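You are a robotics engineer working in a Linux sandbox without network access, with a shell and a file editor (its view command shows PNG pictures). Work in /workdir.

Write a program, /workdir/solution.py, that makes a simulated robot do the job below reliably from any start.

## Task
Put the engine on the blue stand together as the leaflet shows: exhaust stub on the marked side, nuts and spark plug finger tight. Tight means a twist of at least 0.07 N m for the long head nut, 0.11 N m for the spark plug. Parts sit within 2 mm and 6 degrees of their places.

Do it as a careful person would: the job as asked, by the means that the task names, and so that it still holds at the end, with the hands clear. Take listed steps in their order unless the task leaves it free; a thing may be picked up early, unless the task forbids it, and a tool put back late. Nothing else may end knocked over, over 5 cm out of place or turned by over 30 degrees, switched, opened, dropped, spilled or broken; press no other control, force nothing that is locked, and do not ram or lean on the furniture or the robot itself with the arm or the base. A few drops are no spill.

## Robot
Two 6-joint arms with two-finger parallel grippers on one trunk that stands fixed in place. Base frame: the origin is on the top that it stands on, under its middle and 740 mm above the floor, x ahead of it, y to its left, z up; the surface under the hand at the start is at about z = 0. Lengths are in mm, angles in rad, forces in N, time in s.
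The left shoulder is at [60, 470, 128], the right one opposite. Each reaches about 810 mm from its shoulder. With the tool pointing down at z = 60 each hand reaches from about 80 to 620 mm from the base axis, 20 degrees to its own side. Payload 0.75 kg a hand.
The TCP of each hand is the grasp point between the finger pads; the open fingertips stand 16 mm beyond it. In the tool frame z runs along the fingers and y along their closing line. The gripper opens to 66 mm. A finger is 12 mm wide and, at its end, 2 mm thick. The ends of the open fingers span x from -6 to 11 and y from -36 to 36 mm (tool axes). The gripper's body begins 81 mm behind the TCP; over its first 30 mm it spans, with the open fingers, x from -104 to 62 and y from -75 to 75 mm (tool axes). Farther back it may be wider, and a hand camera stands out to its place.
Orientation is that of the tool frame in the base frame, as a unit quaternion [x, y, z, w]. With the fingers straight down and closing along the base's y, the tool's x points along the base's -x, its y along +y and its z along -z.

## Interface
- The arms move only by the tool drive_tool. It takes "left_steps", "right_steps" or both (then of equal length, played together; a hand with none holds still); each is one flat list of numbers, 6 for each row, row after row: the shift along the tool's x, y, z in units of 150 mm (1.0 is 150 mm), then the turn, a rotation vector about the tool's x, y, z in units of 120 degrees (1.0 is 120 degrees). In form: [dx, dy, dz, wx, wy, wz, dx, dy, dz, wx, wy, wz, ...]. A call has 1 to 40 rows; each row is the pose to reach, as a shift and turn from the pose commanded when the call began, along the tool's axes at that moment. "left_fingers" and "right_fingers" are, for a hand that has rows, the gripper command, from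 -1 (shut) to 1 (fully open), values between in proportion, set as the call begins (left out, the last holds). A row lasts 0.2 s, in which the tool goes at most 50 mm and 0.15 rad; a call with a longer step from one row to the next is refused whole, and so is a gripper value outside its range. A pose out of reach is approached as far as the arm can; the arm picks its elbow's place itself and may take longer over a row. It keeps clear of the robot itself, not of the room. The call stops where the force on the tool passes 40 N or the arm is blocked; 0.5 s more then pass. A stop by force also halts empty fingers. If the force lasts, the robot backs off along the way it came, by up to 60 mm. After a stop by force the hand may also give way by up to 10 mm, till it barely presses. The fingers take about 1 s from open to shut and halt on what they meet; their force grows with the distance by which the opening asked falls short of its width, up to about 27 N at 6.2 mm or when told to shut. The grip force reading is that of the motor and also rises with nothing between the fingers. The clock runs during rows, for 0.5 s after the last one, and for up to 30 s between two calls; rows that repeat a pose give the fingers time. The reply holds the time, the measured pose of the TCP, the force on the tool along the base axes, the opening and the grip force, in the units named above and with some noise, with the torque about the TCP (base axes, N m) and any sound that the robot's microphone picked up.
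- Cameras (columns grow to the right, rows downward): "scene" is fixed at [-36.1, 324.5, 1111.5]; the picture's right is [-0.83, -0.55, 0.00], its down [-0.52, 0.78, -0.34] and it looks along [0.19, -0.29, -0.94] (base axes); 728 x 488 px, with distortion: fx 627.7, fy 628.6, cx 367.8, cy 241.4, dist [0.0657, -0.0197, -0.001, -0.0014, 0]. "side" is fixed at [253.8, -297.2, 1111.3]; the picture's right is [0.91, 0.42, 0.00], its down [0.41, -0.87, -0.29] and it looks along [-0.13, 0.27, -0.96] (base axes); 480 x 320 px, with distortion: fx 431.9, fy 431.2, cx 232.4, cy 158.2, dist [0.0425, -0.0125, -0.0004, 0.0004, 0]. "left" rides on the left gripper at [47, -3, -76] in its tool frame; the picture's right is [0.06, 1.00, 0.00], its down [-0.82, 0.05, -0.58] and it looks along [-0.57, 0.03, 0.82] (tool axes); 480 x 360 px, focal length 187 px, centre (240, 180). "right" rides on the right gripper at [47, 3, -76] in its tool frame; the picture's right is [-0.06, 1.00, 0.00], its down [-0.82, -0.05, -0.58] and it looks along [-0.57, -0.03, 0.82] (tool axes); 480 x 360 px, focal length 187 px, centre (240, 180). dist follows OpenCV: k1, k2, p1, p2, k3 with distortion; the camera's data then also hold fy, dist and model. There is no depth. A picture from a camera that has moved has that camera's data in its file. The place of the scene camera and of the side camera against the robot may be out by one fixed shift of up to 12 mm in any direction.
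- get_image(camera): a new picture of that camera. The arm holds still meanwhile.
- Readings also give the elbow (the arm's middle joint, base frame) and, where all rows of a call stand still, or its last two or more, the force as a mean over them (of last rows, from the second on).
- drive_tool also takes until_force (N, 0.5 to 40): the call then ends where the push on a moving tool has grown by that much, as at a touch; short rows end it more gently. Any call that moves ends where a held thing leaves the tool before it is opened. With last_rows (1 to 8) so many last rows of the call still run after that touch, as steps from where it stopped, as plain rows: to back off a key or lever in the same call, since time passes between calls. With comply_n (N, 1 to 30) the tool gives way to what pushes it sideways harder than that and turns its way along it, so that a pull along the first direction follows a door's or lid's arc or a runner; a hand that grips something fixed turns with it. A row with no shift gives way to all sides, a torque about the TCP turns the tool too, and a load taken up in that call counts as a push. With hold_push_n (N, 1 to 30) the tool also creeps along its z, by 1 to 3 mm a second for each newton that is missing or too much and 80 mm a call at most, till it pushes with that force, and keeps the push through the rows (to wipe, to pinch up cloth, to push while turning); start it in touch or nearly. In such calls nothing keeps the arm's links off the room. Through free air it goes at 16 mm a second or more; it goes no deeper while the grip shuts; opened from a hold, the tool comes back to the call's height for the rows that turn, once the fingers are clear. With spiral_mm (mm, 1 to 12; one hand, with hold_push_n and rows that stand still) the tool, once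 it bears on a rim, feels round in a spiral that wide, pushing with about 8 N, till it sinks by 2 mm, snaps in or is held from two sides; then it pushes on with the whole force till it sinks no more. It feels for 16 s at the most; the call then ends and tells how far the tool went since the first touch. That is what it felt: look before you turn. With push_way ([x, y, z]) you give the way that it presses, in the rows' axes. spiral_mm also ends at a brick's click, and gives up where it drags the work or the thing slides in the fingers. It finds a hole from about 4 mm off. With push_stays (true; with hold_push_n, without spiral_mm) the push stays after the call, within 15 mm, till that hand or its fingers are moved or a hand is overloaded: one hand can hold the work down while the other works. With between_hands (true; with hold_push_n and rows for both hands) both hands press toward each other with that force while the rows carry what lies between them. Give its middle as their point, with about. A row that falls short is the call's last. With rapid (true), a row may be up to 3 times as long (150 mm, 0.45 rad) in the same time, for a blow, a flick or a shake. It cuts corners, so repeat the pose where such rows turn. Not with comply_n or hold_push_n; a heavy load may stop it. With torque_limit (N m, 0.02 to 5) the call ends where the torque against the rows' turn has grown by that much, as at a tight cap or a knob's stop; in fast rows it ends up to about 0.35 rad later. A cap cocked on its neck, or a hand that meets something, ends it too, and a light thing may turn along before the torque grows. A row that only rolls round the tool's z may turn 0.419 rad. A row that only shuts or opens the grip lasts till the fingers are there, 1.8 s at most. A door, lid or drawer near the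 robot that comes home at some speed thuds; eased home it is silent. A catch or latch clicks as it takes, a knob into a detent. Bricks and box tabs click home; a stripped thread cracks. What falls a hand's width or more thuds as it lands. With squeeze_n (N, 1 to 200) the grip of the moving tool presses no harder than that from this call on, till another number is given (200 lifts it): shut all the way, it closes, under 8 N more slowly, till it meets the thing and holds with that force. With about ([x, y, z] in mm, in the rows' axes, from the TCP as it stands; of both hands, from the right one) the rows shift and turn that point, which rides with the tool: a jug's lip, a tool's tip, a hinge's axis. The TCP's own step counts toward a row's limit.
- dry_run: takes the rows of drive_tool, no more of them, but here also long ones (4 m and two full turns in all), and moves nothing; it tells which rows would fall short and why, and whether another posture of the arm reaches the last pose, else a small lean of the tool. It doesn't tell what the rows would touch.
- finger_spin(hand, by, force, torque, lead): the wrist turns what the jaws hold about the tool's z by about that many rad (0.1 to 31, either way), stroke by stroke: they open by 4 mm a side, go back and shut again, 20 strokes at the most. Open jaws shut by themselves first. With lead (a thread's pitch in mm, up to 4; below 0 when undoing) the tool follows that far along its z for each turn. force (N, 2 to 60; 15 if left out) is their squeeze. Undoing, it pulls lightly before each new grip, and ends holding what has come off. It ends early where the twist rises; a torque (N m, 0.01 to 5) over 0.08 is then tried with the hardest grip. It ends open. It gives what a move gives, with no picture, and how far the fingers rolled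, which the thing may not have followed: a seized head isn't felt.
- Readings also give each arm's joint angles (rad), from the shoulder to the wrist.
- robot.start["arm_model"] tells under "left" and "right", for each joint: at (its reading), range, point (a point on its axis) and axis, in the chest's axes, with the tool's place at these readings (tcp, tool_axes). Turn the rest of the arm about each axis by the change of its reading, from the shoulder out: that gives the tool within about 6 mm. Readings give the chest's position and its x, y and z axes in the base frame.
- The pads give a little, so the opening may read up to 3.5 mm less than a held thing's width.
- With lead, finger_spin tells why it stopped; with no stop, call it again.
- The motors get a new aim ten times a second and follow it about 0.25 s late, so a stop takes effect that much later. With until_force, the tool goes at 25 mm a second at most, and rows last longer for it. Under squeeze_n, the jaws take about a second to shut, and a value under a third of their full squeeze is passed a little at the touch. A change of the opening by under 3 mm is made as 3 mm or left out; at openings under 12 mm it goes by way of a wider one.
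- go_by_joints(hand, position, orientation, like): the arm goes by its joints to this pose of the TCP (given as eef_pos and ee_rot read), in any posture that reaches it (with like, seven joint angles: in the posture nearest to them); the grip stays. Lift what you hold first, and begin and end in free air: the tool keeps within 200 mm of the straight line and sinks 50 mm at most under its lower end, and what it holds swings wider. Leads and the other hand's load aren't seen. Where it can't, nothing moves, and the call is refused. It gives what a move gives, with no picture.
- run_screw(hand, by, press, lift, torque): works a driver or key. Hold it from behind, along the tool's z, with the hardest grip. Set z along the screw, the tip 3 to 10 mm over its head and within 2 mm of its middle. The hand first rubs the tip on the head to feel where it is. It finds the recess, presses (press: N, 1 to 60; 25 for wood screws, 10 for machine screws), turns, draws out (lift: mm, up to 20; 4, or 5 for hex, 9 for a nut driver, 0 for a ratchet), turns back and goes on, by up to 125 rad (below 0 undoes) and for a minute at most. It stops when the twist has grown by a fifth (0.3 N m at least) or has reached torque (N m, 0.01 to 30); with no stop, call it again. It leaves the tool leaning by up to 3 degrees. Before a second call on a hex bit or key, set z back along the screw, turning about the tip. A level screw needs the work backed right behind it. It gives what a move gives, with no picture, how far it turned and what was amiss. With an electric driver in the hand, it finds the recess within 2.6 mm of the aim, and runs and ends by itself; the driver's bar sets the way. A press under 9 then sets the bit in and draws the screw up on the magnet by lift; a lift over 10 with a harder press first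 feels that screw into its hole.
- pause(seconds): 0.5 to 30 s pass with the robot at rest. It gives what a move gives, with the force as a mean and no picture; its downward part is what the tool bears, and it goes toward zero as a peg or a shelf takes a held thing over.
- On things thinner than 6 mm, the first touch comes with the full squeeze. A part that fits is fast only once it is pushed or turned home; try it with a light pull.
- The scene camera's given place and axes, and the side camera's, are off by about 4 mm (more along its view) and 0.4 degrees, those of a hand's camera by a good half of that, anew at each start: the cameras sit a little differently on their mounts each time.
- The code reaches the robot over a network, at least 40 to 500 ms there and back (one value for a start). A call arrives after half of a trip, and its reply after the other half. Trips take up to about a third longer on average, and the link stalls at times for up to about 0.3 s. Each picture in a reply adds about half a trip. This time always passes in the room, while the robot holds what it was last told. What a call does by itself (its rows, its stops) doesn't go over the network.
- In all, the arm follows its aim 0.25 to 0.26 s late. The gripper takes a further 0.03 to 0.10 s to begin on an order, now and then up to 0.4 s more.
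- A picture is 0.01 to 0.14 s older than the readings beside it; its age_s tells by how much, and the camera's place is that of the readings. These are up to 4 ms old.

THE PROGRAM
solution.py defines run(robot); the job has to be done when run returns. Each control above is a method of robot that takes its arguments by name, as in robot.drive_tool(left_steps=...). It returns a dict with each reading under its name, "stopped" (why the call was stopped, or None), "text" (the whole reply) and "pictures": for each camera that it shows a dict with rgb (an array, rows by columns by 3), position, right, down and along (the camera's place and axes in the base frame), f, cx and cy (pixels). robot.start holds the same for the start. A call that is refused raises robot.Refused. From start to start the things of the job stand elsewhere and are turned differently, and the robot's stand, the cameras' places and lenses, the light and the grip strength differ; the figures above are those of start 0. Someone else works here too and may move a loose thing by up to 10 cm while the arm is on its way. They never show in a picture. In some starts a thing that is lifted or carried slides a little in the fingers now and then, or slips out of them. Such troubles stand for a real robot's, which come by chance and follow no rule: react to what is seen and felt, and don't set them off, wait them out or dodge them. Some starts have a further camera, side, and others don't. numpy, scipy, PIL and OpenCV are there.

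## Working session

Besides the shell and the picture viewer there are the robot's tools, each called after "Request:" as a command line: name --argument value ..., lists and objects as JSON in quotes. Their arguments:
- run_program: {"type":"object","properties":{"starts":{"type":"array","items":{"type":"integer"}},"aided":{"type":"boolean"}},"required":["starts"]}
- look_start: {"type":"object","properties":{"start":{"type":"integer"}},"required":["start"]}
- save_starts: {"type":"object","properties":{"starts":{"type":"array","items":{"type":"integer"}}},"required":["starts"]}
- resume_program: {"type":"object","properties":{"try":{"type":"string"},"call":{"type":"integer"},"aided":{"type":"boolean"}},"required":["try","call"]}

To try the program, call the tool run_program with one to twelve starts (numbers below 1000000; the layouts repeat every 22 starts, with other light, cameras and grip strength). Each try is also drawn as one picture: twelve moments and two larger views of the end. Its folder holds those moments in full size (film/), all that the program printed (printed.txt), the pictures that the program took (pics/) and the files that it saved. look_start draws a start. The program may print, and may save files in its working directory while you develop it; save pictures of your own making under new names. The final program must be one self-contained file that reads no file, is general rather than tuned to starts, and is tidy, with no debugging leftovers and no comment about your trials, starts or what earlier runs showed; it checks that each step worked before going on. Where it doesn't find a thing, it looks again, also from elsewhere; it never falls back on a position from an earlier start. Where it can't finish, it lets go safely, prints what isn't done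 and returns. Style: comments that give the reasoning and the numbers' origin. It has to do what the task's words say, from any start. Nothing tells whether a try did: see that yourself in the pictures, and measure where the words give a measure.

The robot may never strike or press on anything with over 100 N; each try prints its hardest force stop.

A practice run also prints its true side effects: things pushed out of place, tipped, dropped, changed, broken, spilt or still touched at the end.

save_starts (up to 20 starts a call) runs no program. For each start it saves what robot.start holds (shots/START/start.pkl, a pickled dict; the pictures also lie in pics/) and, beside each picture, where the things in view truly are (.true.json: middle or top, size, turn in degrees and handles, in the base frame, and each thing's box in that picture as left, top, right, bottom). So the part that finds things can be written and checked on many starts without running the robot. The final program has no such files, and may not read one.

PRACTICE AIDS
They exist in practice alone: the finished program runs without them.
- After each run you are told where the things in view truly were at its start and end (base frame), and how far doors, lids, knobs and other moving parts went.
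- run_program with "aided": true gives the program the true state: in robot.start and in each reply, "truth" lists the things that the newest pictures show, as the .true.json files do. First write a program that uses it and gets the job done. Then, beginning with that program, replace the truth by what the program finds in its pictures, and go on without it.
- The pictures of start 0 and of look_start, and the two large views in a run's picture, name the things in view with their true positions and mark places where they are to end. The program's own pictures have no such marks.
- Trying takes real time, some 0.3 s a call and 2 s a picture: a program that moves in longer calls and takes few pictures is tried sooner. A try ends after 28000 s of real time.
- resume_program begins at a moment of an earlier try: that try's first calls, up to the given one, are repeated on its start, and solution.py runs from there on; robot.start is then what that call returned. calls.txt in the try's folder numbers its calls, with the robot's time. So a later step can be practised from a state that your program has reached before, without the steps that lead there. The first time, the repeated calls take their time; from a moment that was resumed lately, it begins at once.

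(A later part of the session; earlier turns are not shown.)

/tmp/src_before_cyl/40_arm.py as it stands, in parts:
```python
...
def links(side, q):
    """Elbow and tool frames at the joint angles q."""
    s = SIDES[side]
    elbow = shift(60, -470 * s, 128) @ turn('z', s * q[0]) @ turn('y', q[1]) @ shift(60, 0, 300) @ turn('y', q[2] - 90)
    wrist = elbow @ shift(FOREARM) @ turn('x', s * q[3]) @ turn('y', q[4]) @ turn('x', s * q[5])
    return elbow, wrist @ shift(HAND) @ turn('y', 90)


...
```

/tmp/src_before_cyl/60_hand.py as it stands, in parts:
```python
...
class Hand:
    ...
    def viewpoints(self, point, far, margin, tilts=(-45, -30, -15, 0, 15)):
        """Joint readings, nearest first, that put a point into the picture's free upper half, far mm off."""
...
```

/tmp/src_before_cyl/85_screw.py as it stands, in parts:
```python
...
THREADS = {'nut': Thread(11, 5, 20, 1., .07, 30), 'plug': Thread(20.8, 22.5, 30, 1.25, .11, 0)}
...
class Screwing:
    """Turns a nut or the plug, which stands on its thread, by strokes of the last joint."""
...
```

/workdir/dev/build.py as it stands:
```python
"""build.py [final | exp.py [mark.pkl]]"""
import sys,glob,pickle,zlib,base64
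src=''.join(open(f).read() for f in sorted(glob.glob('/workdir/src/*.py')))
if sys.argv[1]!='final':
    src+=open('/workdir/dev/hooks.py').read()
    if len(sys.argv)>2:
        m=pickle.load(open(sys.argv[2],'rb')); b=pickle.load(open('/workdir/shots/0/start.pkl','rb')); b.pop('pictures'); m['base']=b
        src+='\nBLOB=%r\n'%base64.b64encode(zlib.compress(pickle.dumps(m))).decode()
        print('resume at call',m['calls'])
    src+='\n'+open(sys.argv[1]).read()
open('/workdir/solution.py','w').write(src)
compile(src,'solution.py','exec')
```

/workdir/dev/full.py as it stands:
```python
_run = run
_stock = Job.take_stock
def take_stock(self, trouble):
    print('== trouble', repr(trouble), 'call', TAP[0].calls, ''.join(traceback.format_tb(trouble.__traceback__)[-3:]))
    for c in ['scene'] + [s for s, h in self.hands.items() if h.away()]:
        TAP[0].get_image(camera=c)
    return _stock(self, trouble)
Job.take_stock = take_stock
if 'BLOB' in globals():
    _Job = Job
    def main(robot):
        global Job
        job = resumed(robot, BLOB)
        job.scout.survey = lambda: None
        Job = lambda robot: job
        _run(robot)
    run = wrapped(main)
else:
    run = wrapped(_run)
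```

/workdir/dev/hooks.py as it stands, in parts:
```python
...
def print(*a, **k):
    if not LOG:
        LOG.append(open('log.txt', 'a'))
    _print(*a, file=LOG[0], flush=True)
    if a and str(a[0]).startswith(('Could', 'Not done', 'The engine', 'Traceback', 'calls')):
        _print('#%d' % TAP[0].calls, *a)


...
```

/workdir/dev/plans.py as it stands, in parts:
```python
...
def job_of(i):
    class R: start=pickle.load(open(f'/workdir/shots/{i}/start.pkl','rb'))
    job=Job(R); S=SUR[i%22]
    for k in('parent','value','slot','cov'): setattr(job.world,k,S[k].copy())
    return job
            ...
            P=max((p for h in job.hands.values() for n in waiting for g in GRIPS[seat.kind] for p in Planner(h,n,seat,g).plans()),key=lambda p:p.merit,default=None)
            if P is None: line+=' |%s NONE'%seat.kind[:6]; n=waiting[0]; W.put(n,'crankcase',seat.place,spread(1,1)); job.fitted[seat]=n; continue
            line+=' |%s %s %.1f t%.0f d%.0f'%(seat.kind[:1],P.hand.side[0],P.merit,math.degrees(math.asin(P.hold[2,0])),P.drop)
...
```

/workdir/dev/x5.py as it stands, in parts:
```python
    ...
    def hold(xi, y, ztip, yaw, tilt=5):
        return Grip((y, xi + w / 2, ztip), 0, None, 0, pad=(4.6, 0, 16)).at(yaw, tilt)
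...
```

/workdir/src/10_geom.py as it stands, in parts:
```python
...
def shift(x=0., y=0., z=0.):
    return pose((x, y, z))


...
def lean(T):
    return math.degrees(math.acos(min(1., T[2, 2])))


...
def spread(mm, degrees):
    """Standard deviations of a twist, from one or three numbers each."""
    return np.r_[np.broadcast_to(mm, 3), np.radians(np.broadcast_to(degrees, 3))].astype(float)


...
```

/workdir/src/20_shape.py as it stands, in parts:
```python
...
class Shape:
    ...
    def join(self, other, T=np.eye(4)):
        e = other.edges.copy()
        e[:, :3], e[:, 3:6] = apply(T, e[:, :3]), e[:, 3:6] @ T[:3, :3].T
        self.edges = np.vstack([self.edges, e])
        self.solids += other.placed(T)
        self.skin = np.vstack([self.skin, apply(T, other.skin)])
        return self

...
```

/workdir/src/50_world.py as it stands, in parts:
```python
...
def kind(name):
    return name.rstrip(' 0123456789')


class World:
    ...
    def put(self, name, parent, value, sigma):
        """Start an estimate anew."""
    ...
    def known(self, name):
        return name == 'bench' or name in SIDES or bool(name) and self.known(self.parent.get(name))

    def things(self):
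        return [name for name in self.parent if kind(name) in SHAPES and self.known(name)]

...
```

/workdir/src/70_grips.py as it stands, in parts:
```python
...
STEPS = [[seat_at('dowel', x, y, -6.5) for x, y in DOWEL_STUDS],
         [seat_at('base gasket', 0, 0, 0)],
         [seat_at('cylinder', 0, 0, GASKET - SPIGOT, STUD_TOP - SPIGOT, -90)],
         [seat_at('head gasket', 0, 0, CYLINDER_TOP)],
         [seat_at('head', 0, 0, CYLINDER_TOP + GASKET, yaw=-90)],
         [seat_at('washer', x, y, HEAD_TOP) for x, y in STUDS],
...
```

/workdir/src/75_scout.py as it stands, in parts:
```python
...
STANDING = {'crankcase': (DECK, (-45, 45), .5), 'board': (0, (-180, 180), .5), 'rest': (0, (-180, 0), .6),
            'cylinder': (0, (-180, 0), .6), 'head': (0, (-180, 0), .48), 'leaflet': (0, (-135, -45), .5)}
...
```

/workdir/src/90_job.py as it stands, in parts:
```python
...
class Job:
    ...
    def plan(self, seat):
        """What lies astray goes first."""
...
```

```bash
cd /workdir; cat src/75_scout.py src/60_hand.py; sed -n 60,125p src/72_blots.py
```

```text
# ------------------------------------------------------------------ finding things

BENCH = ((-50, 560), (-560, 560))
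# For each thing that stands on the bench: the level of its origin, the turns to try first (half of
# them are ruled out by symmetry; the leaflet faces its reader), and the share of its edges that has
# to be found, which lies over what other things and shadows reach.
STANDING = {'crankcase': (DECK, (-45, 45), .5), 'board': (0, (-180, 180), .5), 'rest': (0, (-180, 0), .6),
            'cylinder': (0, (-180, 0), .6), 'head': (0, (-180, 0), .48), 'leaflet': (0, (-135, -45), .5)}


def enough(name):
    """The share of a part's edges that proves it in a near view. An empty boss has rings much like a washer's."""
    return .53 if kind(name) == 'washer' else .43


class Scout:
    """Finds the things on the bench, and finds them again when they have been moved."""

    def __init__(self, robot, world, hands):
        self.robot, self.world, self.hands = robot, world, hands
        self.fixed = [name for name in robot.start['pictures'] if name not in SIDES]
        self.shares, self.hints = {}, []
        for base, load in (('board', ON_BOARD), ('rest', ON_REST)):
            for k, (part, T) in enumerate(load):
                world.put(f'{part} {k}' if base == 'board' else part, base, T, spread((.5, .5, .2), (.3, .3, 2)))

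    def load(self, name):
        return [] if name == 'crankcase' else self.world.carried_by(name)

    def spot(self, name, camera, view, yaws):
        """Sweep one picture for a thing, and enter it in the world if it is there."""
        world, (z, _, sure) = self.world, STANDING[name]
        finds = view.sweep(world.where(camera), world.shape(name, self.load(name)), z, yaws, BENCH, world.covers(camera, [name]))
        for share, T in finds:
            print('   spot', name, camera, round(share, 2), T[:3, 3].round(), round(heading(T)))
            if share < sure:
                self.hints += [(share, T[:2, 3])] * int(share > sure - .2)
                break
            clash = distance(apply(inv(T), robot_shape().skin), stacked(SHAPES[name].solids)) < -15
            if all(lo < v < hi for v, (lo, hi) in zip(T[:2, 3], BENCH)) and not clash:
                world.put(name, 'bench', upright(*T[:2, 3], z, heading(T)), spread((15, 15, .5), (.2, .2, 3)))
                if name == 'rest' and self.green(0, camera, view) < self.green(1, camera, view):
                    world.nudge(name, spread(0, (0, 0, 180)))
                self.shares = {key: old for key, old in self.shares.items() if key[1] != name}
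                return True
        return False

    def green(self, end, camera, view):
        """The rest looks the same both ways round, but the base gasket is green and the other copper."""
        band = [(a * x, b * y, .5) for x, y in ((28, 13), (13, 28)) for a in (1, -1) for b in (1, -1)]
        seen = inv(self.world.where(camera)) @ self.world.where('rest') @ ON_REST[end][1]
        rgb = sample(view.image, view.project(apply(seen, band))[None])[0]
        return np.median(rgb[:, 1] - rgb[:, 0])

    def compare(self, views):
        """Fit all things in the fixed cameras' views; what shows far worse than before has been moved."""
        for (camera, view), name in itertools.product(views, STANDING):
            if self.world.known(name) and self.world.parent[name] == 'bench':
                share = self.world.see(view, camera, name, self.load(name), least=.5)
                before = self.shares.setdefault((camera, name), share)
                if before > .55 and share < .6 * before and name != 'crankcase':
                    raise Lost(name)

    def clear_for(self, hand):
        for other in self.hands.values():
            if other is not hand:
                other.go_home()

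    def overview(self):
        for hand in self.hands.values():
            hand.go_home()
        return [(name + ' camera', View(self.robot.get_image(camera=name)['pictures'][name])) for name in self.fixed]

    def tour(self):
        """Views of a hand camera from high up: first over what nearly matched, since it may be half hidden, then all over."""
        hints = [spot for _, spot in sorted(self.hints, key=lambda hint: -hint[0])[:2]]
        for x, y in hints + [(250, 0), (130, 250), (130, -250), (380, 330), (380, -330), (460, 0)]:
            for hand in list(self.hands.values())[::1 if y > 0 else -1]:
                # With the fingertips at 280 mm the hand passes over all things, even unknown ones.
                if high := [q for q in hand.viewpoints((x, y, 0), 430, 40) if links(hand.side, q)[1][2, 3] > 296]:
                    self.clear_for(hand)
                    hand.travel(high[0])
                    hand.snap()
                    yield hand.camera, hand.view
                    break

    def search(self, name):
        """Look anew, with the fixed cameras and then from the hands."""
        self.world.forget(name)
        views, self.hints = self.overview(), []
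        for camera, view in itertools.chain(views, self.tour()):
            if self.spot(name, camera, view, (-180, 180) if name == 'crankcase' else STANDING[name][1]):
                return self.compare(views)
        raise Lost(name)

    def visit(self, name, distances=(150, 190, 240), over=0.):
        """Take the hands to where a thing should show best, one place after the other, well apart and over a height."""
        views = [(merit, hand, q) for hand in self.hands.values() for merit, q in hand.views_of(name, distances)
                 if links(hand.side, q)[1][2, 3] > over]
        views, used = [view for view in views if view[0] > .08], []

        def wrist(hand, q):
            return apply(links(hand.side, q)[1], (0, 0, -HAND))

        def worth(view):
            """A view from elsewhere tells the depth."""
            return view[0] + min([.3] + [math.dist(wrist(*view[1:]), old) / 500 for old in used])

        while views:
            _, hand, q = max(views, key=worth)
            views = [view for view in views if view[1] is not hand or abs(view[2] - q).max() > 30]
            self.clear_for(hand)
            if hand.room().route(hand.arm.q, q) is not None:
                used.append(wrist(hand, q))
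                hand.travel(q)
                yield hand

    def coloured(self, name, hand):
        """How much of a part has its own colour in a hand's picture. An empty seat has edges much like the part's."""
        points = apply(inv(self.world.where(hand.camera)) @ self.world.where(name), body(kind(name))[0])
        points = points[hand.view.shown(points, self.world.covers(hand.camera, [name]))]
        return np.mean(sample(hand.view.unpainted(PAINT[kind(name)]), hand.view.project(points)[None]) < 1.5) if len(points) else 0

    def confirm(self, name, base, T, sigma, jump=None):
        """Suppose that a thing is at T on base; it is, if it shows there in two views of three."""
        self.world.put(name, base, T, sigma)
        shares = []
        for hand in itertools.islice(self.visit(name), 3):
            shares.append(hand.look(name, base, least=enough(name), jump=jump) * (self.coloured(name, hand) > .3))
            print('   confirm', name, base, shares, self.world.where(name)[:3, 3])
            if sum(share >= enough(name) for share in shares) == 2:
                return True
            if max(shares) < .2 or len(shares) == 2 and max(shares) < enough(name):
                break
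        self.world.forget(name)
        return False

    def orient(self):
        """From afar the cylinder looks the same both ways round, so look for the stub at one end, then at the other."""
        world, best = self.world, [0., 0.]
        for end in (0, 1):
            world.put('stub', 'cylinder', STUB, spread(.5, .5))
            for hand in itertools.islice(self.visit('stub', over=125), 3):
                best[end] = max(best[end], hand.look('stub', 'cylinder'))
                print('   stub', end, best)
                # The bare bench beside the fins reaches 0.4.
                if best[end] > .55:
                    break
            world.forget('stub')
            if best[end] > max(.55 * (1 - end), best[1 - end]):
                return
            world.put('cylinder', 'bench', world.where('cylinder') @ turn('z', 180), spread((4, 4, .5), (.2, .2, 3)))

    def blots(self, name, camera, view):
        """The patches of a part's colour, and of about its size, that no known thing accounts for."""
        world, part, place = self.world, kind(name), self.world.where(camera)
        paint, radius, back = PAINT[part], body(part)[2], inv(place)
        # Below row 160, a hand's picture shows mostly the gripper.
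        uv = np.argwhere(view.paints[paint][:160 if camera.split()[0] in SIDES else None])[:, ::-1]
        rays = view.rays(np.vstack([uv, (0, 0)]))[:-1]
        backs = [other for other in world.things() if kind(other) in ('board', 'rest')
                 or paint not in ('grey', 'black') and other != 'leaflet' and PAINT.get(kind(other)) != paint]
        alike = world.covers(camera, [name, *backs]) + trim_shape().placed(back @ world.where('crankcase')) * (paint == 'brass')
        # A gasket's glints and fringes come in all colours.
        for gasket in {'base gasket', 'head gasket'}.intersection(world.things()) - {name}:
            alike += card_shape().placed(back @ world.where(gasket))
        far = place[2, 3] / np.maximum(-rays @ place[2, :3], 1e-3)
        far = np.minimum(far, depth(rays, [planes for other in backs for planes in world.shape(other).placed(back @ world.where(other))]))
        spots = apply(place, rays * far[:, None])
        keep = ((spots[:, :2] > np.min(BENCH, 1)) & (spots[:, :2] < np.max(BENCH, 1))).all(1)
        keep[keep] = np.isinf(depth(rays[keep], alike, -4 if camera.split()[0] in SIDES else -9))
        uv, spots = uv[keep], spots[keep]
        mask = np.zeros(view.size[::-1], np.uint8)
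        mask[uv[:, 1], uv[:, 0]] = 1
        # Thin streaks are grain or fringes, unless the part itself is thin in the picture.
        if radius > 20:
            mask = cv2.morphologyEx(mask, cv2.MORPH_OPEN, np.ones((2, 2)), anchor=(0, 0))
        labels = cv2.connectedComponents(cv2.dilate(mask, np.ones((3, 3))))[1][uv[:, 1], uv[:, 0]]
        covers = world.covers(camera, [name])
        blots = [Blot(view, place, covers, part, uv[labels == k], spots[labels == k]) for k in set(labels) - {0}]
        return [blot for blot in blots if .15 < blot.area < 5 and (blot.reach < 1.7 or paint != 'black') and abs(blot.spot[1]) < BENCH[1][1] - 40]

    def inspect(self, name, spot):
        """Look at a spot from three sides; if the part lies there, enter it in the world."""
        world, blots = self.world, []
        _, middle, radius = body(kind(name))
        world.put(name, 'bench', upright(*spot) @ shift(*-middle[:2]), spread(1, 1))
        # The fingertips keep over the part however it lies.
        for count, hand in enumerate(self.visit(name, np.array((130, 170, 220)) + 1.5 * radius, spot[2] + 2 * radius + 30)):
            hand.look('crankcase')
            blot = min(self.blots(name, hand.camera, hand.view), key=lambda blot: blot.passes(spot), default=None)
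            blots += [blot] if blot and blot.passes(spot) < radius + 20 else []
            # Glare can take the colour out of one view.
            if len(blots) == 3 or count > (3 if blots else 0):
                break
        T, sure = (reckon_large if name in TUMBLED else reckon_small)(blots) if blots else (None, False)
        print('   inspect', name, spot, len(blots), sure, T is not None and (apply(T, middle), lean(T)))
        if not sure:
            world.forget(name)
            return False
        # Pictures tell a height worst; a part that seems to be within 6 mm of a top lies on it.
        height = world.height(name, apply(T, SHAPES[kind(name)].skin))
        T = shift(0, 0, -height * (height < 6)) @ T
        if name in STANDING and lean(T) < 7 and T[2, 3] < 6:
            world.put(name, 'bench', upright(*T[:2, 3], 0, heading(T)), spread((7, 7, .5), (.2, .2, 3)))
        else:
            world.put(name, 'bench', T, scatter(spread((5, 5, .7), 4) if radius > 20 else spread((2, 2, .7), (1, 1, 8)), inv(T) @ pose(apply(T, middle))))
        hand.see(name)
        return True

    def outlooks(self, name, middle):
        """Views of the fixed cameras, then of the hands, in rings round a spot."""
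        yield from self.overview()
        for radius, count in ((0, 1), (150, 5), (330, 8)):
            for way in np.arange(count) * 360 / count:
                x, y = np.clip(apply(upright(*middle, 0, way), (radius, 0, 0))[:2], np.min(BENCH, 1) + 50, np.max(BENCH, 1) - 80)
                self.world.put(name, 'bench', upright(x, y), spread(1, 1))
                hand = next(self.visit(name, (250, 300), 140), None)
                self.world.forget(name)
                if hand:
                    hand.look('crankcase')
                    yield hand.camera, hand.view

    def hunt(self, name, middle):
        """Look for a dropped part by its colour; whole patches near where it fell go first."""
        def doubt(blot):
            return math.dist(blot.spot[:2], middle) - 400 * min(blot.area, .8)

        tried = []
        for camera, view in self.outlooks(name, middle):
            for blot in sorted(self.blots(name, camera, view), key=doubt)[:3]:
                print('   blot', name, camera, blot.spot)
                if all(math.dist(blot.spot, spot) > 20 for spot in tried):
                    tried.append(blot.spot)
                    if self.inspect(name, blot.spot):
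                        return True
        return False

    def survey(self):
        pictures = self.robot.start['pictures']
        views = [(name + ' camera', View(pictures[name])) for name in self.fixed]
        for camera, view in views:
            self.world.put(camera, 'bench', view.place, spread(8, .4))
        near = [(hand.camera, hand.view) for hand in self.hands.values()]
        for name, (_, yaws, _) in STANDING.items():
            # From afar, the leaflet's four plain edges are easily taken for the room's.
            any(self.spot(name, camera, view, yaws) for camera, view in (near + views if name == 'leaflet' else views + near))
        self.compare(views)

    def calibrate(self, hand):
        """Look at the crankcase from several sides, each time from nearer, to learn the joints' offsets."""
        used, shares = [hand.home], []
        for far in (260, 200, 170, 220, 190):
            spots = hand.viewpoints(apply(self.world.where('crankcase'), (0, 0, 50)), far, (far - 100) / 3)
            if spots:
                used.append(max(spots, key=lambda q: min(50, min(abs(q - u)[3:].max() for u in used)) - .1 * abs(q - hand.arm.q).max()))
                hand.travel(used[-1])
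                shares.append(hand.look('crankcase'))
            if sum(share > .5 for share in shares) == 3:
                return
        raise Lost('crankcase')


# ------------------------------------------------------------------ a hand and its camera

class Trouble(Exception):
    """Something went wrong that a new attempt may mend."""


class Lost(Trouble):
    """A thing isn't where it was believed to be."""

    def __init__(self, name):
        super().__init__(f'the {kind(name)} is not where it was')
        self.name = name


class Hand:
    """Moves one arm by true poses, as the world's filter knows them."""

    def __init__(self, world, side):
        self.world, self.side, self.arm = world, side, world.arms[side]
        self.camera, self.home = side + ' camera', self.arm.q
        self.view = View(self.arm.robot.start['pictures'][side])
        world.see(self.view, self.camera, side)

    def tool(self):
        return self.world.where(self.side)

    def reading(self, T):
        return self.world.reading_for(self.side, T)

    def room(self, width=None, **options):
        return Room(self.world, self.side, self.arm.width if width is None else width, **options)

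    def snap(self):
        self.world.follow()
        self.view = View(self.arm.robot.get_image(camera=self.side)['pictures'][self.side])
        self.world.see(self.view, self.camera, self.side, least=.6)

    def see(self, name, others=(), **options):
        return self.world.see(self.view, self.camera, name, others, **options)

    def look(self, name, base='crankcase', **options):
        """Take a picture, find the hand's own place by the base in it, and then the thing; gives its share."""
        self.snap()
        if base not in ('crankcase', 'bench'):
            self.see(base, [other for other in self.world.carried_by(base) if other != name])
        for landmark in self.world.landmarks() if base == 'crankcase' else ():
            if landmark != name:
                self.see(landmark)
        return self.see(name, **options)

    def travel(self, q, **options):
        rows = self.room(**options).route(self.arm.q, q)
        if rows is None:
            raise Trouble(f'no free way for the {self.side} arm')
        if not self.arm.drive(rows):
            raise Trouble(f'the {self.side} arm was stopped: {self.arm.stopped}')

    def go(self, T, **options):
        self.travel(self.reading(T), **options)

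    def follow(self, poses, **options):
        rows = np.array([self.reading(T) for T in poses])
        return self.arm.drive(np.clip(rows, LOWEST - .5, HIGHEST + .5), **options)

    def slide(self, T, pace=10., **options):
        """Along a straight line, pace mm a row."""
        start = self.tool()
        step = untwist(inv(start) @ T)
        n = math.ceil(max(np.divide(gap(start, T), (pace, 4.))) + 1e-6)
        return self.follow([start @ twist(step * k / n) for k in range(1, n + 1)], **options)

    def sink(self, T, heights, **options):
        """Straight down the line over T; the first row puts the tool on that line."""
        return self.follow([shift(0, 0, h) @ T for h in heights], **options)

    def lift(self, mm, **options):
        return self.slide(shift(0, 0, mm) @ self.tool(), **options)

    def back_off(self):
        """Rise until the hand is 25 mm clear of everything, or as far as the arm reaches."""
        room = self.room()
        for mm in range(0, 130, 10):
            q = self.reading(shift(0, 0, mm) @ self.tool())
            if room.at(q) > 25 or slack(self.reading(shift(0, 0, mm + 10) @ self.tool())) < 0:
                break
        if mm:
            self.lift(mm, free=False)

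    def away(self):
        return abs(self.arm.q - self.home).max() > 5

    def go_home(self):
        if self.away():
            self.travel(self.home)

    def shows(self, T, name, place, covers):
        """How much of a thing at place the camera would see from the tool pose T (0 to 1)."""
        seen = inv(T @ self.world.value[self.camera]) @ place
        shape = SHAPES[kind(name)]
        return self.view.sight(shape, seen, covers)[4].sum() / shape.edges[:, 8].sum()

    def viewpoints(self, point, far, margin, tilts=(-45, -30, -15, 0, 15)):
        """Joint readings, nearest first, that put a point into the picture's free upper half, far mm off."""
        room, found = self.room(), []
        ahead = apply(self.world.value[self.camera], np.array([0, -.45, .89]) * far)
        for yaw, tilt in itertools.product(range(0, 360, 20), tilts):
            q = self.reading(upright(*point, yaw) @ turn('y', tilt) @ DOWN @ shift(*-ahead))
            if slack(q) > 2 and room.at(q) > margin:
                found.append(q)
        return sorted(found, key=lambda q: abs(q - self.arm.q).max())

    def views_of(self, name, distances):
        """Merits and joint readings of the views of a thing: the larger and the less hidden, the better."""
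        world, place = self.world, self.world.where(name)
        mount, solids = world.value[self.camera], world.covers('bench', [name, *SIDES])
        fingers = gripper_shape(self.arm.width).placed(inv(mount))
        for far in distances:
            for q in self.viewpoints(apply(place, SHAPES[kind(name)].edges[:, :3].mean(0)), far, 20):
                T = links(self.side, q + world.error(self.side))[1]
                shown = self.shows(T, name, place, fingers + [planes @ T @ mount for planes in solids])
                yield shown * 150 / far - abs(q - self.arm.q).max() / 2000 + .05 * self.away(), q
        J = np.stack([np.concatenate(misses(step)) - miss for step in np.diag(steps)], 1)
        weight = np.concatenate([1 / len(group) / (1 + (group / (2 * grain)) ** 2) for group in groups if len(group)])
        # The damping keeps what the patches don't tell, such as a dowel's turn about its own axis.
        damping = np.eye(6) * 1e-3 * steps[0] ** 2 * len(groups)
        T = moved(-steps * np.linalg.solve(J.T @ (weight[:, None] * J) + damping, J.T @ (weight * miss)))
    return T, float(np.mean([np.exp(-(group / grain) ** 2).mean() if len(group) else .5 for group in misses(np.zeros(6))[:-1]]))


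def crossing(blots, spots):
    """Where rays like the blots' through these spots cross, or, if they run too much alike, near the spots."""
    across = [np.eye(3) - .998 * np.outer(blot.way, blot.way) for blot in blots]
    return np.linalg.solve(sum(across), sum(A @ spot for A, spot in zip(across, spots)))


def reckon_small(blots):
    """The pose that explains the patches best, and whether that is well enough to believe it."""
    part, point = blots[0].part, crossing(blots, [blot.spot for blot in blots])
    yaws = range(0, 360, 30) if part in RESTING else range(0, 90, 15)
    starts = [upright(*point, yaw) @ rest @ shift(*-body(part)[1]) for rest in RESTING.get(part, [np.eye(4)]) for yaw in yaws]
    fits = sorted((fit_blots(blots, T, 3) for T in starts), key=lambda fit: -fit[1])
    root, found = np.diag(1 / spread(2, 3)), []
    for T, agreed in (fit_blots(blots, T, 7) for T, _ in fits[:20]):
        edges = [blot.view.refine(SHAPES[part], blot.back @ T, blot.back @ T, root, blot.covers)[1] for blot in blots]
        found.append((T, agreed, float(np.mean(edges))))
    T, agreed, edges = max(found, key=lambda f: 2 * f[1] + f[2])
    print('   reckon', 'agreed %.2f edges %.2f' % (agreed, edges))
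    return T, agreed > .7 and edges > .2


def fit_edges(blots, shape, T, reaches):
    """One pose for the edges in all the views: the count of edges found beyond chance, their share, and the pose."""
    root = np.diag(1 / spread(4, 5))
    fits = [blot.view.refine(shape, blot.back @ T, blot.back @ T, root, blot.covers, reaches) for blot in blots]
    steps = [info @ untwist(inv(blot.back @ T) @ seen) for blot, (seen, _, info) in zip(blots, fits)]
    T = T @ twist(np.linalg.solve(sum(info - .9 * root @ root for _, _, info in fits), sum(steps)))
    shares = np.array([share for _, share, _ in fits])
    # A wrong pose still finds about 0.3 of its edges.
    return (shares - .3) @ [blot.view.sight(shape, blot.back @ T, blot.covers)[4].sum() for blot in blots], shares.mean(), T


def reckon_large(blots):
    """As reckon_small, for a part whose outline is much the same all round, so that its edges have to tell."""
    shape, (points, middle, _) = TUMBLED[blots[0].part], body(blots[0].part)
    sparse, rough, tries = shape.thinned(500), [blot.view.rough() for blot in blots], []
    # It lies on a face, or leans over one of its edges.
    for rest in [turn(axis, angle) @ shift(*-middle) for axis in 'xy' for angle in range(0, 360, 18) if axis == 'x' or angle % 180]:
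        point = np.mean([blot.over(-apply(rest, points)[:, 2].min()) for blot in blots], 0)
        for T in (upright(*point, yaw) @ rest for yaw in range(0, 360, 10)):
            finds = [view.search(sparse, blot.back @ T, 24, most=120) for view, blot in zip(rough, blots)]
            found = crossing(blots, [blot.slid(point, by) for blot, (_, by) in zip(blots, finds)])
            tries.append((sum(score for score, _ in finds), 0, pose(found - point) @ T))

    def best(most):
        return [T for _, _, T in sorted(tries, key=lambda fit: -fit[0])[:most]]

    tries = [fit_edges(blots, sparse, T, (5, 4, 3)) for T in best(50)]
    tries = [fit_edges(blots, sparse, T, (3, 2, 2)) for T in best(20)]
    # Little but the stub tells the turns about the bore apart.
    tries = [fit_edges(blots, shape, T, (2, 2, 1.5)) for T in best(6) + [best(1)[0] @ turn('z', yaw) for yaw in (90, 180, 270)]]
    _, share, T = fit_edges(blots, shape, best(1)[0], (1.5, 1.5))
    print('   reckon', 'edges %.2f' % share, [(round(a), round(b, 2), round(lean(c))) for a, b, c in sorted(tries, key=lambda fit: -fit[0])[:5]])
    return T, share > .45
```

```bash
cd /workdir/dev; cat > plans2.py <<'EOF'
from plans import *
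for i in map(int,sys.argv[1:]):
    t0=time.process_time(); job=job_of(i)
    W=job.world; line='%2d '%i+' '.join('MISSING '+n for n in STANDING if not W.known(n))
    for step in STEPS:
        for seat in step:
            P=job.plan(seat)
            if P is None: line+=' |%s NONE'%seat.kind[:6]; n=[n for n in W.things() if kind(n)==seat.kind and n not in job.fitted.values()][0]; W.put(n,'crankcase',seat.place,spread(1,1)); job.fitted[seat]=n; continue
            line+=' |%s%s%s %.1f t%.0f'%(seat.kind[:1],P.hand.side[0].upper(),'' if P.seat is seat else ' DETOUR',P.merit,math.degrees(math.asin(P.hold[2,0])))
            W.put(P.name,'crankcase',shift(0,0,seat.loose)@seat.place,spread(1,1)); job.fitted[seat]=P.name
        for seat in step:
            if seat.kind in THREADS:
                try:
                    s=Screwing(W,job.hands.values(),job.fitted[seat],seat); line+=' |S%s %.0f %d'%(s.hand.side[0],lean(s.slant),s.last-s.first)
                except Trouble: line+=' |S NONE'
                W.put(job.fitted[seat],'crankcase',seat.place,spread(1,1))
    job=job_of(i); line+=' tour '
    for x,y in [(250, 0), (130, 250), (130, -250), (380, 330), (380, -330), (460, 0)]:
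        line+=''.join(h.side[0] for h in job.hands.values() if [q for q in h.viewpoints((x, y, 0), 430, 40) if links(h.side, q)[1][2, 3] > 296])+','
    print(line,'%.0fs'%(time.process_time()-t0),flush=True)
EOF
(timeout 570 python3 plans2.py $(seq 0 10) > /tmp/pa.txt 2>&1 &  timeout 570 python3 plans2.py $(seq 11 21) > /tmp/pb.txt 2>&1; wait); cat /tmp/pa.txt /tmp/pb.txt
```

```text
 0  |dR 1.9 t-25 |dR 3.0 t30 |bL 2.5 t-10 |cL 3.4 t-20 |hL 3.2 t-25 |hL 3.8 t-0 |wR 3.3 t-20 |wR 3.6 t10 |wR 3.2 t-20 |wR 3.4 t20 |nR 3.4 t20 |nR 3.6 t10 |nR 3.2 t-25 |nR 3.7 t10 |Sl 0 340 |Sr 4 340 |Sl 2 340 |Sr 0 340 |pR 3.3 t-30 |Sl 0 340 tour lr,l,r,l,r,, 30s
 1  |dR 1.6 t-45 |dR 2.7 t-45 |bL 2.5 t-10 |cL 3.6 t-15 |hL 3.1 t-30 |hL 4.0 t-0 |wR 3.1 t-25 |wR 3.5 t15 |wR 3.1 t-25 |wR 3.0 t-35 |nR 3.3 t-30 |nR 3.6 t-15 |nR 3.3 t-25 |nR 3.6 t-15 |Sl 0 340 |Sl 2 340 |Sl 0 340 |Sl 0 340 |pR 2.8 t-55 |Sl 0 340 tour lr,l,r,l,r,, 21s
 2  |dR 2.0 t-20 |dR 3.3 t-20 |bL 1.5 t-35 |cL 3.4 t-20 |hL 3.1 t-35 |hL 3.8 t-0 |wR 3.3 t-20 |wR 3.6 t10 |wR 3.2 t-20 |wR 3.4 t20 |nR 3.4 t20 |nR 3.6 t10 |nR 3.2 t-25 |nR 3.5 t20 |Sl 0 340 |Sr 4 340 |Sl 2 340 |Sr 0 340 |pR 3.2 t-35 |Sl 0 340 tour lr,l,r,l,r,l, 28s
 3  |dR 1.8 t20 |dR 3.1 t25 |bL 1.4 t-25 |cL 3.4 t-20 |hL 2.9 t-40 |hL 3.7 t-0 |wR 3.3 t-20 |wR 3.6 t-15 |wR 3.2 t-20 |wR 3.6 t15 |nR 3.3 t20 |nR 3.6 t-15 |nR 3.2 t-25 |nR 3.7 t-10 |Sl 0 340 |Sr 6 340 |Sl 4 340 |Sr 0 340 |pR 3.2 t-35 |Sl 0 340 tour lr,l,r,l,r,l, 29s
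 4  |dR 1.4 t-35 |dR 2.7 t-45 |bL 2.0 t-15 |cL 3.5 t-15 |hL 3.3 t-25 |hL 3.9 t-0 |wR 3.2 t20 |wR 3.3 t-25 |wR 3.1 t-25 |wR 3.0 t-35 |nR 3.3 t-25 |nR 3.6 t-15 |nR 3.2 t-30 |nR 3.6 t-15 |Sl 0 340 |Sl 4 340 |Sl 2 340 |Sl 2 340 |pR 2.5 t-55 |Sl 0 340 tour lr,l,r,l,r,, 21s
 5  |dR 1.8 t-20 |dR 3.5 t15 |bL 2.0 t-20 |cL 3.5 t-15 |hL 3.3 t-25 |hL 4.0 t-0 |wR 3.2 t20 |wR 3.6 t-15 |wR 3.1 t-25 |wR 3.7 t10 |nR 3.3 t-25 |nR 3.6 t-15 |nR 3.2 t25 |nR 3.6 t10 |Sl 0 340 |Sl 6 340 |Sl 2 340 |Sl 2 340 |pR 3.5 t-20 |Sl 0 340 tour lr,l,r,l,r,l, 35s
 6  |dR 1.7 t-25 |dR 3.4 t15 |bL 1.7 t-30 |cL 3.5 t-15 |hL 3.1 t-35 |hL 4.0 t-0 |wR 3.2 t20 |wR 3.6 t-15 |wR 3.0 t-25 |wR 3.7 t10 |nR 3.2 t25 |nR 3.6 t-15 |nR 3.1 t-25 |nR 3.7 t10 |Sl 0 340 |Sl 8 340 |Sl 2 340 |Sl 2 340 |pR 3.4 t-20 |Sl 0 340 tour lr,l,r,l,r,lr, 38s
 7  |dR 2.0 t-20 |dR 3.2 t-25 |bL 2.3 t-15 |cL 3.4 t-20 |hL 3.2 t-30 |hL 3.7 t-0 |wR 3.3 t15 |wR 3.6 t-10 |wR 3.2 t-20 |wR 3.4 t20 |nR 3.4 t20 |nR 3.7 t-10 |nR 3.3 t-25 |nR 3.7 t-10 |Sl 0 340 |Sr 4 340 |Sl 2 340 |Sr 0 340 |pR 3.2 t-35 |Sl 0 340 tour lr,l,r,l,r,, 30s
 8  |dR 2.0 t-20 |dR 3.5 t10 |bL 1.6 t-30 |cL 3.4 t-20 |hL 3.0 t-35 |hL 3.7 t-0 |wR 3.3 t15 |wR 3.6 t10 |wR 3.2 t-20 |wR 3.7 t10 |nR 3.4 t20 |nR 3.6 t10 |nR 3.2 t-25 |nR 3.7 t-10 |Sl 0 340 |Sr 6 340 |Sl 4 340 |Sr 0 340 |pR 3.4 t-25 |Sl 0 340 tour lr,l,r,l,r,lr, 37s
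 9  |dR 1.8 t20 |dR 3.2 t-25 |bL 2.4 t-15 |cL 3.4 t-20 |hL 3.1 t-35 |hL 3.8 t-0 |wR 3.3 t-20 |wR 3.6 t10 |wR 3.2 t-20 |wR 3.2 t25 |nR 3.4 t20 |nR 3.6 t10 |nR 3.2 t-25 |nR 3.5 t20 |Sl 0 340 |Sr 6 340 |Sl 4 340 |Sr 0 340 |pR 3.1 t-40 |Sl 0 340 tour lr,l,r,l,r,r, 25s
10  |dL 2.0 t-35 |dR 3.4 t15 |bL 1.6 t-30 |cL 3.5 t-15 |hL 3.1 t-35 |hL 3.9 t-0 |wR 3.2 t20 |wR 3.6 t-15 |wR 3.0 t-25 |wR 3.7 t10 |nR 3.3 t-25 |nR 3.6 t-15 |nR 3.2 t-30 |nR 3.6 t-15 |Sl 0 340 |Sl 6 340 |Sl 2 340 |Sl 0 340 |pR 3.5 t-20 |Sl 0 340 tour lr,l,r,l,r,, 38s
11  |dR 2.0 t-20 |dR 3.5 t15 |bL 2.7 t-0 |cL 3.4 t-20 |hL 3.3 t-25 |hL 3.8 t-0 |wR 3.3 t20 |wR 3.6 t10 |wR 3.2 t-20 |wR 3.7 t10 |nR 3.3 t-25 |nR 3.7 t10 |nR 3.3 t-25 |nR 3.7 t10 |Sl 0 340 |Sr 2 340 |Sl 0 340 |Sr 2 340 |pR 3.5 t-20 |Sl 0 340 tour lr,l,r,l,r,, 43s
12  |dR 1.8 t-25 |dR 3.3 t20 |bL 1.4 t-35 |cL 3.6 t-15 |hL 2.9 t-40 |hL 3.9 t-0 |wR 3.1 t-25 |wR 3.6 t-15 |wR 3.1 t-25 |wR 3.6 t10 |nR 3.2 t-30 |nR 3.6 t-15 |nR 3.2 t-30 |nR 3.6 t-15 |Sl 0 340 |Sl 4 340 |Sl 0 340 |Sl 0 340 |pR 3.5 t-20 |Sl 0 340 tour lr,l,r,l,r,, 32s
13  |dR 1.9 t-20 |dR 3.3 t20 |bL 1.3 t-35 |cL 3.4 t-20 |hL 2.8 t-45 |hL 3.8 t-0 |wR 3.3 t-20 |wR 3.6 t-15 |wR 3.1 t20 |wR 3.7 t10 |nR 3.4 t-25 |nR 3.6 t-15 |nR 3.3 t-25 |nR 3.7 t10 |Sl 0 340 |Sr 6 340 |Sl 4 340 |Sr 0 340 |pR 3.5 t-20 |Sl 0 340 tour lr,l,r,l,r,, 33s
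14  |dR 2.4 t-15 |dR 3.5 t-15 |bL 1.6 t-30 |cL 3.2 t25 |hL 2.8 t-45 |hL 2.8 t-0 |wR 3.6 t10 |wR 3.7 t5 |wR 3.4 t-15 |wR 3.4 t-20 |nR 3.5 t-15 |nR 3.7 t5 |nR 3.5 t-15 |nR 3.5 t20 |Sl 2 340 |Sr 2 340 |Sl 6 340 |Sr 0 340 |pR 3.2 t-35 |Sr 0 340 tour lr,l,r,l,r,, 38s
15  |dR 2.0 t20 |dR 3.5 t15 |bL 1.6 t-30 |cL 3.4 t-20 |hL 2.9 t-40 |hL 3.9 t-0 |wR 3.3 t20 |wR 3.6 t10 |wR 3.2 t-20 |wR 3.7 t10 |nR 3.3 t-25 |nR 3.7 t10 |nR 3.3 t-25 |nR 3.7 t10 |Sl 0 340 |Sr 2 340 |Sl 0 340 |Sr 2 340 |pR 3.5 t-20 |Sl 0 340 tour lr,l,r,l,r,, 41s
16  |dR 3.2 t-0 |dR 3.6 t-0 |bL 1.6 t-30 |cR 3.2 t25 |hL 3.2 t-30 |hL 0.8 t-25 |wR 3.8 t-0 |wR 3.8 t-0 |wR 3.7 t-5 |wR 3.9 t-0 |nR 3.9 t-0 |nR 3.9 t-0 |nR 3.8 t-5 |nR 3.9 t-0 |Sr 0 340 |Sr 0 340 |Sr 0 340 |Sr 0 340 |pR 3.7 t10 |Sr 0 340 tour lr,l,r,l,r,l, 65s
17  |dR 2.1 t-20 |dR 3.4 t15 |bL 1.9 t-20 |cL 3.4 t-20 |hL 3.3 t-25 |hL 3.7 t-0 |wR 3.2 t20 |wR 3.6 t10 |wR 3.1 t-20 |wR 3.1 t-30 |nR 3.3 t20 |nR 3.7 t10 |nR 3.3 t20 |nR 3.3 t30 |Sl 0 340 |Sr 2 340 |Sl 0 340 |Sr 2 340 |pR 2.9 t45 |Sl 0 340 tour lr,l,r,l,r,r, 27s
18  |dR 2.8 t5 |dR 3.5 t-10 |bL 1.6 t-30 |cR 3.1 t30 |hL 2.9 t35 |hL 0.9 t-25 |wR 3.8 t-0 |wR 3.8 t-0 |wR 3.7 t-5 |wR 3.9 t-0 |nR 3.9 t-0 |nR 3.9 t-0 |nR 3.8 t-5 |nR 3.9 t-0 |Sr 0 340 |Sr 0 340 |Sr 0 340 |Sr 0 340 |pR 3.9 t-0 |Sr 0 340 tour lr,l,r,l,r,, 59s
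19  |dR 1.2 t40 |dR 2.7 t-45 |bL 0.7 t-35 |cL 2.8 t40 |hL 1.8 t-45 |hL 1.1 t-20 |wR 3.1 t25 |wR 3.1 t-30 |wR 2.7 t-35 |wR 2.7 t-45 |nR 3.6 t-15 |nR 3.4 t-25 |nR 3.2 t-30 |nR 3.3 t-35 |Sr 6 340 |Sr 16 340 |Sr 20 340 |Sr 4 340 |pR 2.3 t-55 |Sr 12 340 tour lr,l,r,l,r,lr, 13s
20  |dR 2.1 t-20 |dR 3.5 t15 |bL 2.4 t-15 |cL 3.4 t-20 |hL 3.2 t-30 |hL 3.8 t-0 |wR 3.3 t20 |wR 3.6 t10 |wR 3.2 t-20 |wR 3.7 t10 |nR 3.3 t-25 |nR 3.7 t10 |nR 3.3 t-25 |nR 3.7 t10 |Sl 0 340 |Sr 2 340 |Sl 0 340 |Sr 2 340 |pR 3.5 t-20 |Sl 0 340 tour lr,l,r,l,r,, 41s
21  |dR 1.9 t-20 |dR 3.5 t15 |bL 1.5 t-35 |cL 3.4 t-20 |hL 3.1 t-35 |hL 3.9 t-0 |wR 3.3 t20 |wR 3.6 t10 |wR 3.1 t-20 |wR 3.7 t10 |nR 3.3 t20 |nR 3.6 t-15 |nR 3.2 t-25 |nR 3.7 t10 |Sl 0 340 |Sr 4 340 |Sl 2 340 |Sr 2 340 |pR 3.5 t-20 |Sl 0 340 tour lr,l,r,l,r,, 40s
```

```bash
cd /workdir; python3 dev/build.py dev/full.py; cd dev; rm -rf /tmp/off; (timeout 500 python3 off2.py 19 > /tmp/o1.txt 2>&1 & timeout 500 python3 off2.py 5 3 .03 > /tmp/o2.txt 2>&1; wait); tail -n 8 /tmp/o1.txt /tmp/o2.txt
```

```text
==> /tmp/o1.txt <==
#768 The engine is together.
#768 calls 768 robot s 0.0 real s 65 cpu 65 rss 223

==> /tmp/o2.txt <==
#770 The engine is together.
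#770 calls 770 robot s 0.0 real s 119 cpu 117 rss 223
```

```bash
cd /workdir; python3 dev/build.py dev/full.py; wc solution.py
```

```text
  2788  17692 137860 solution.py
```

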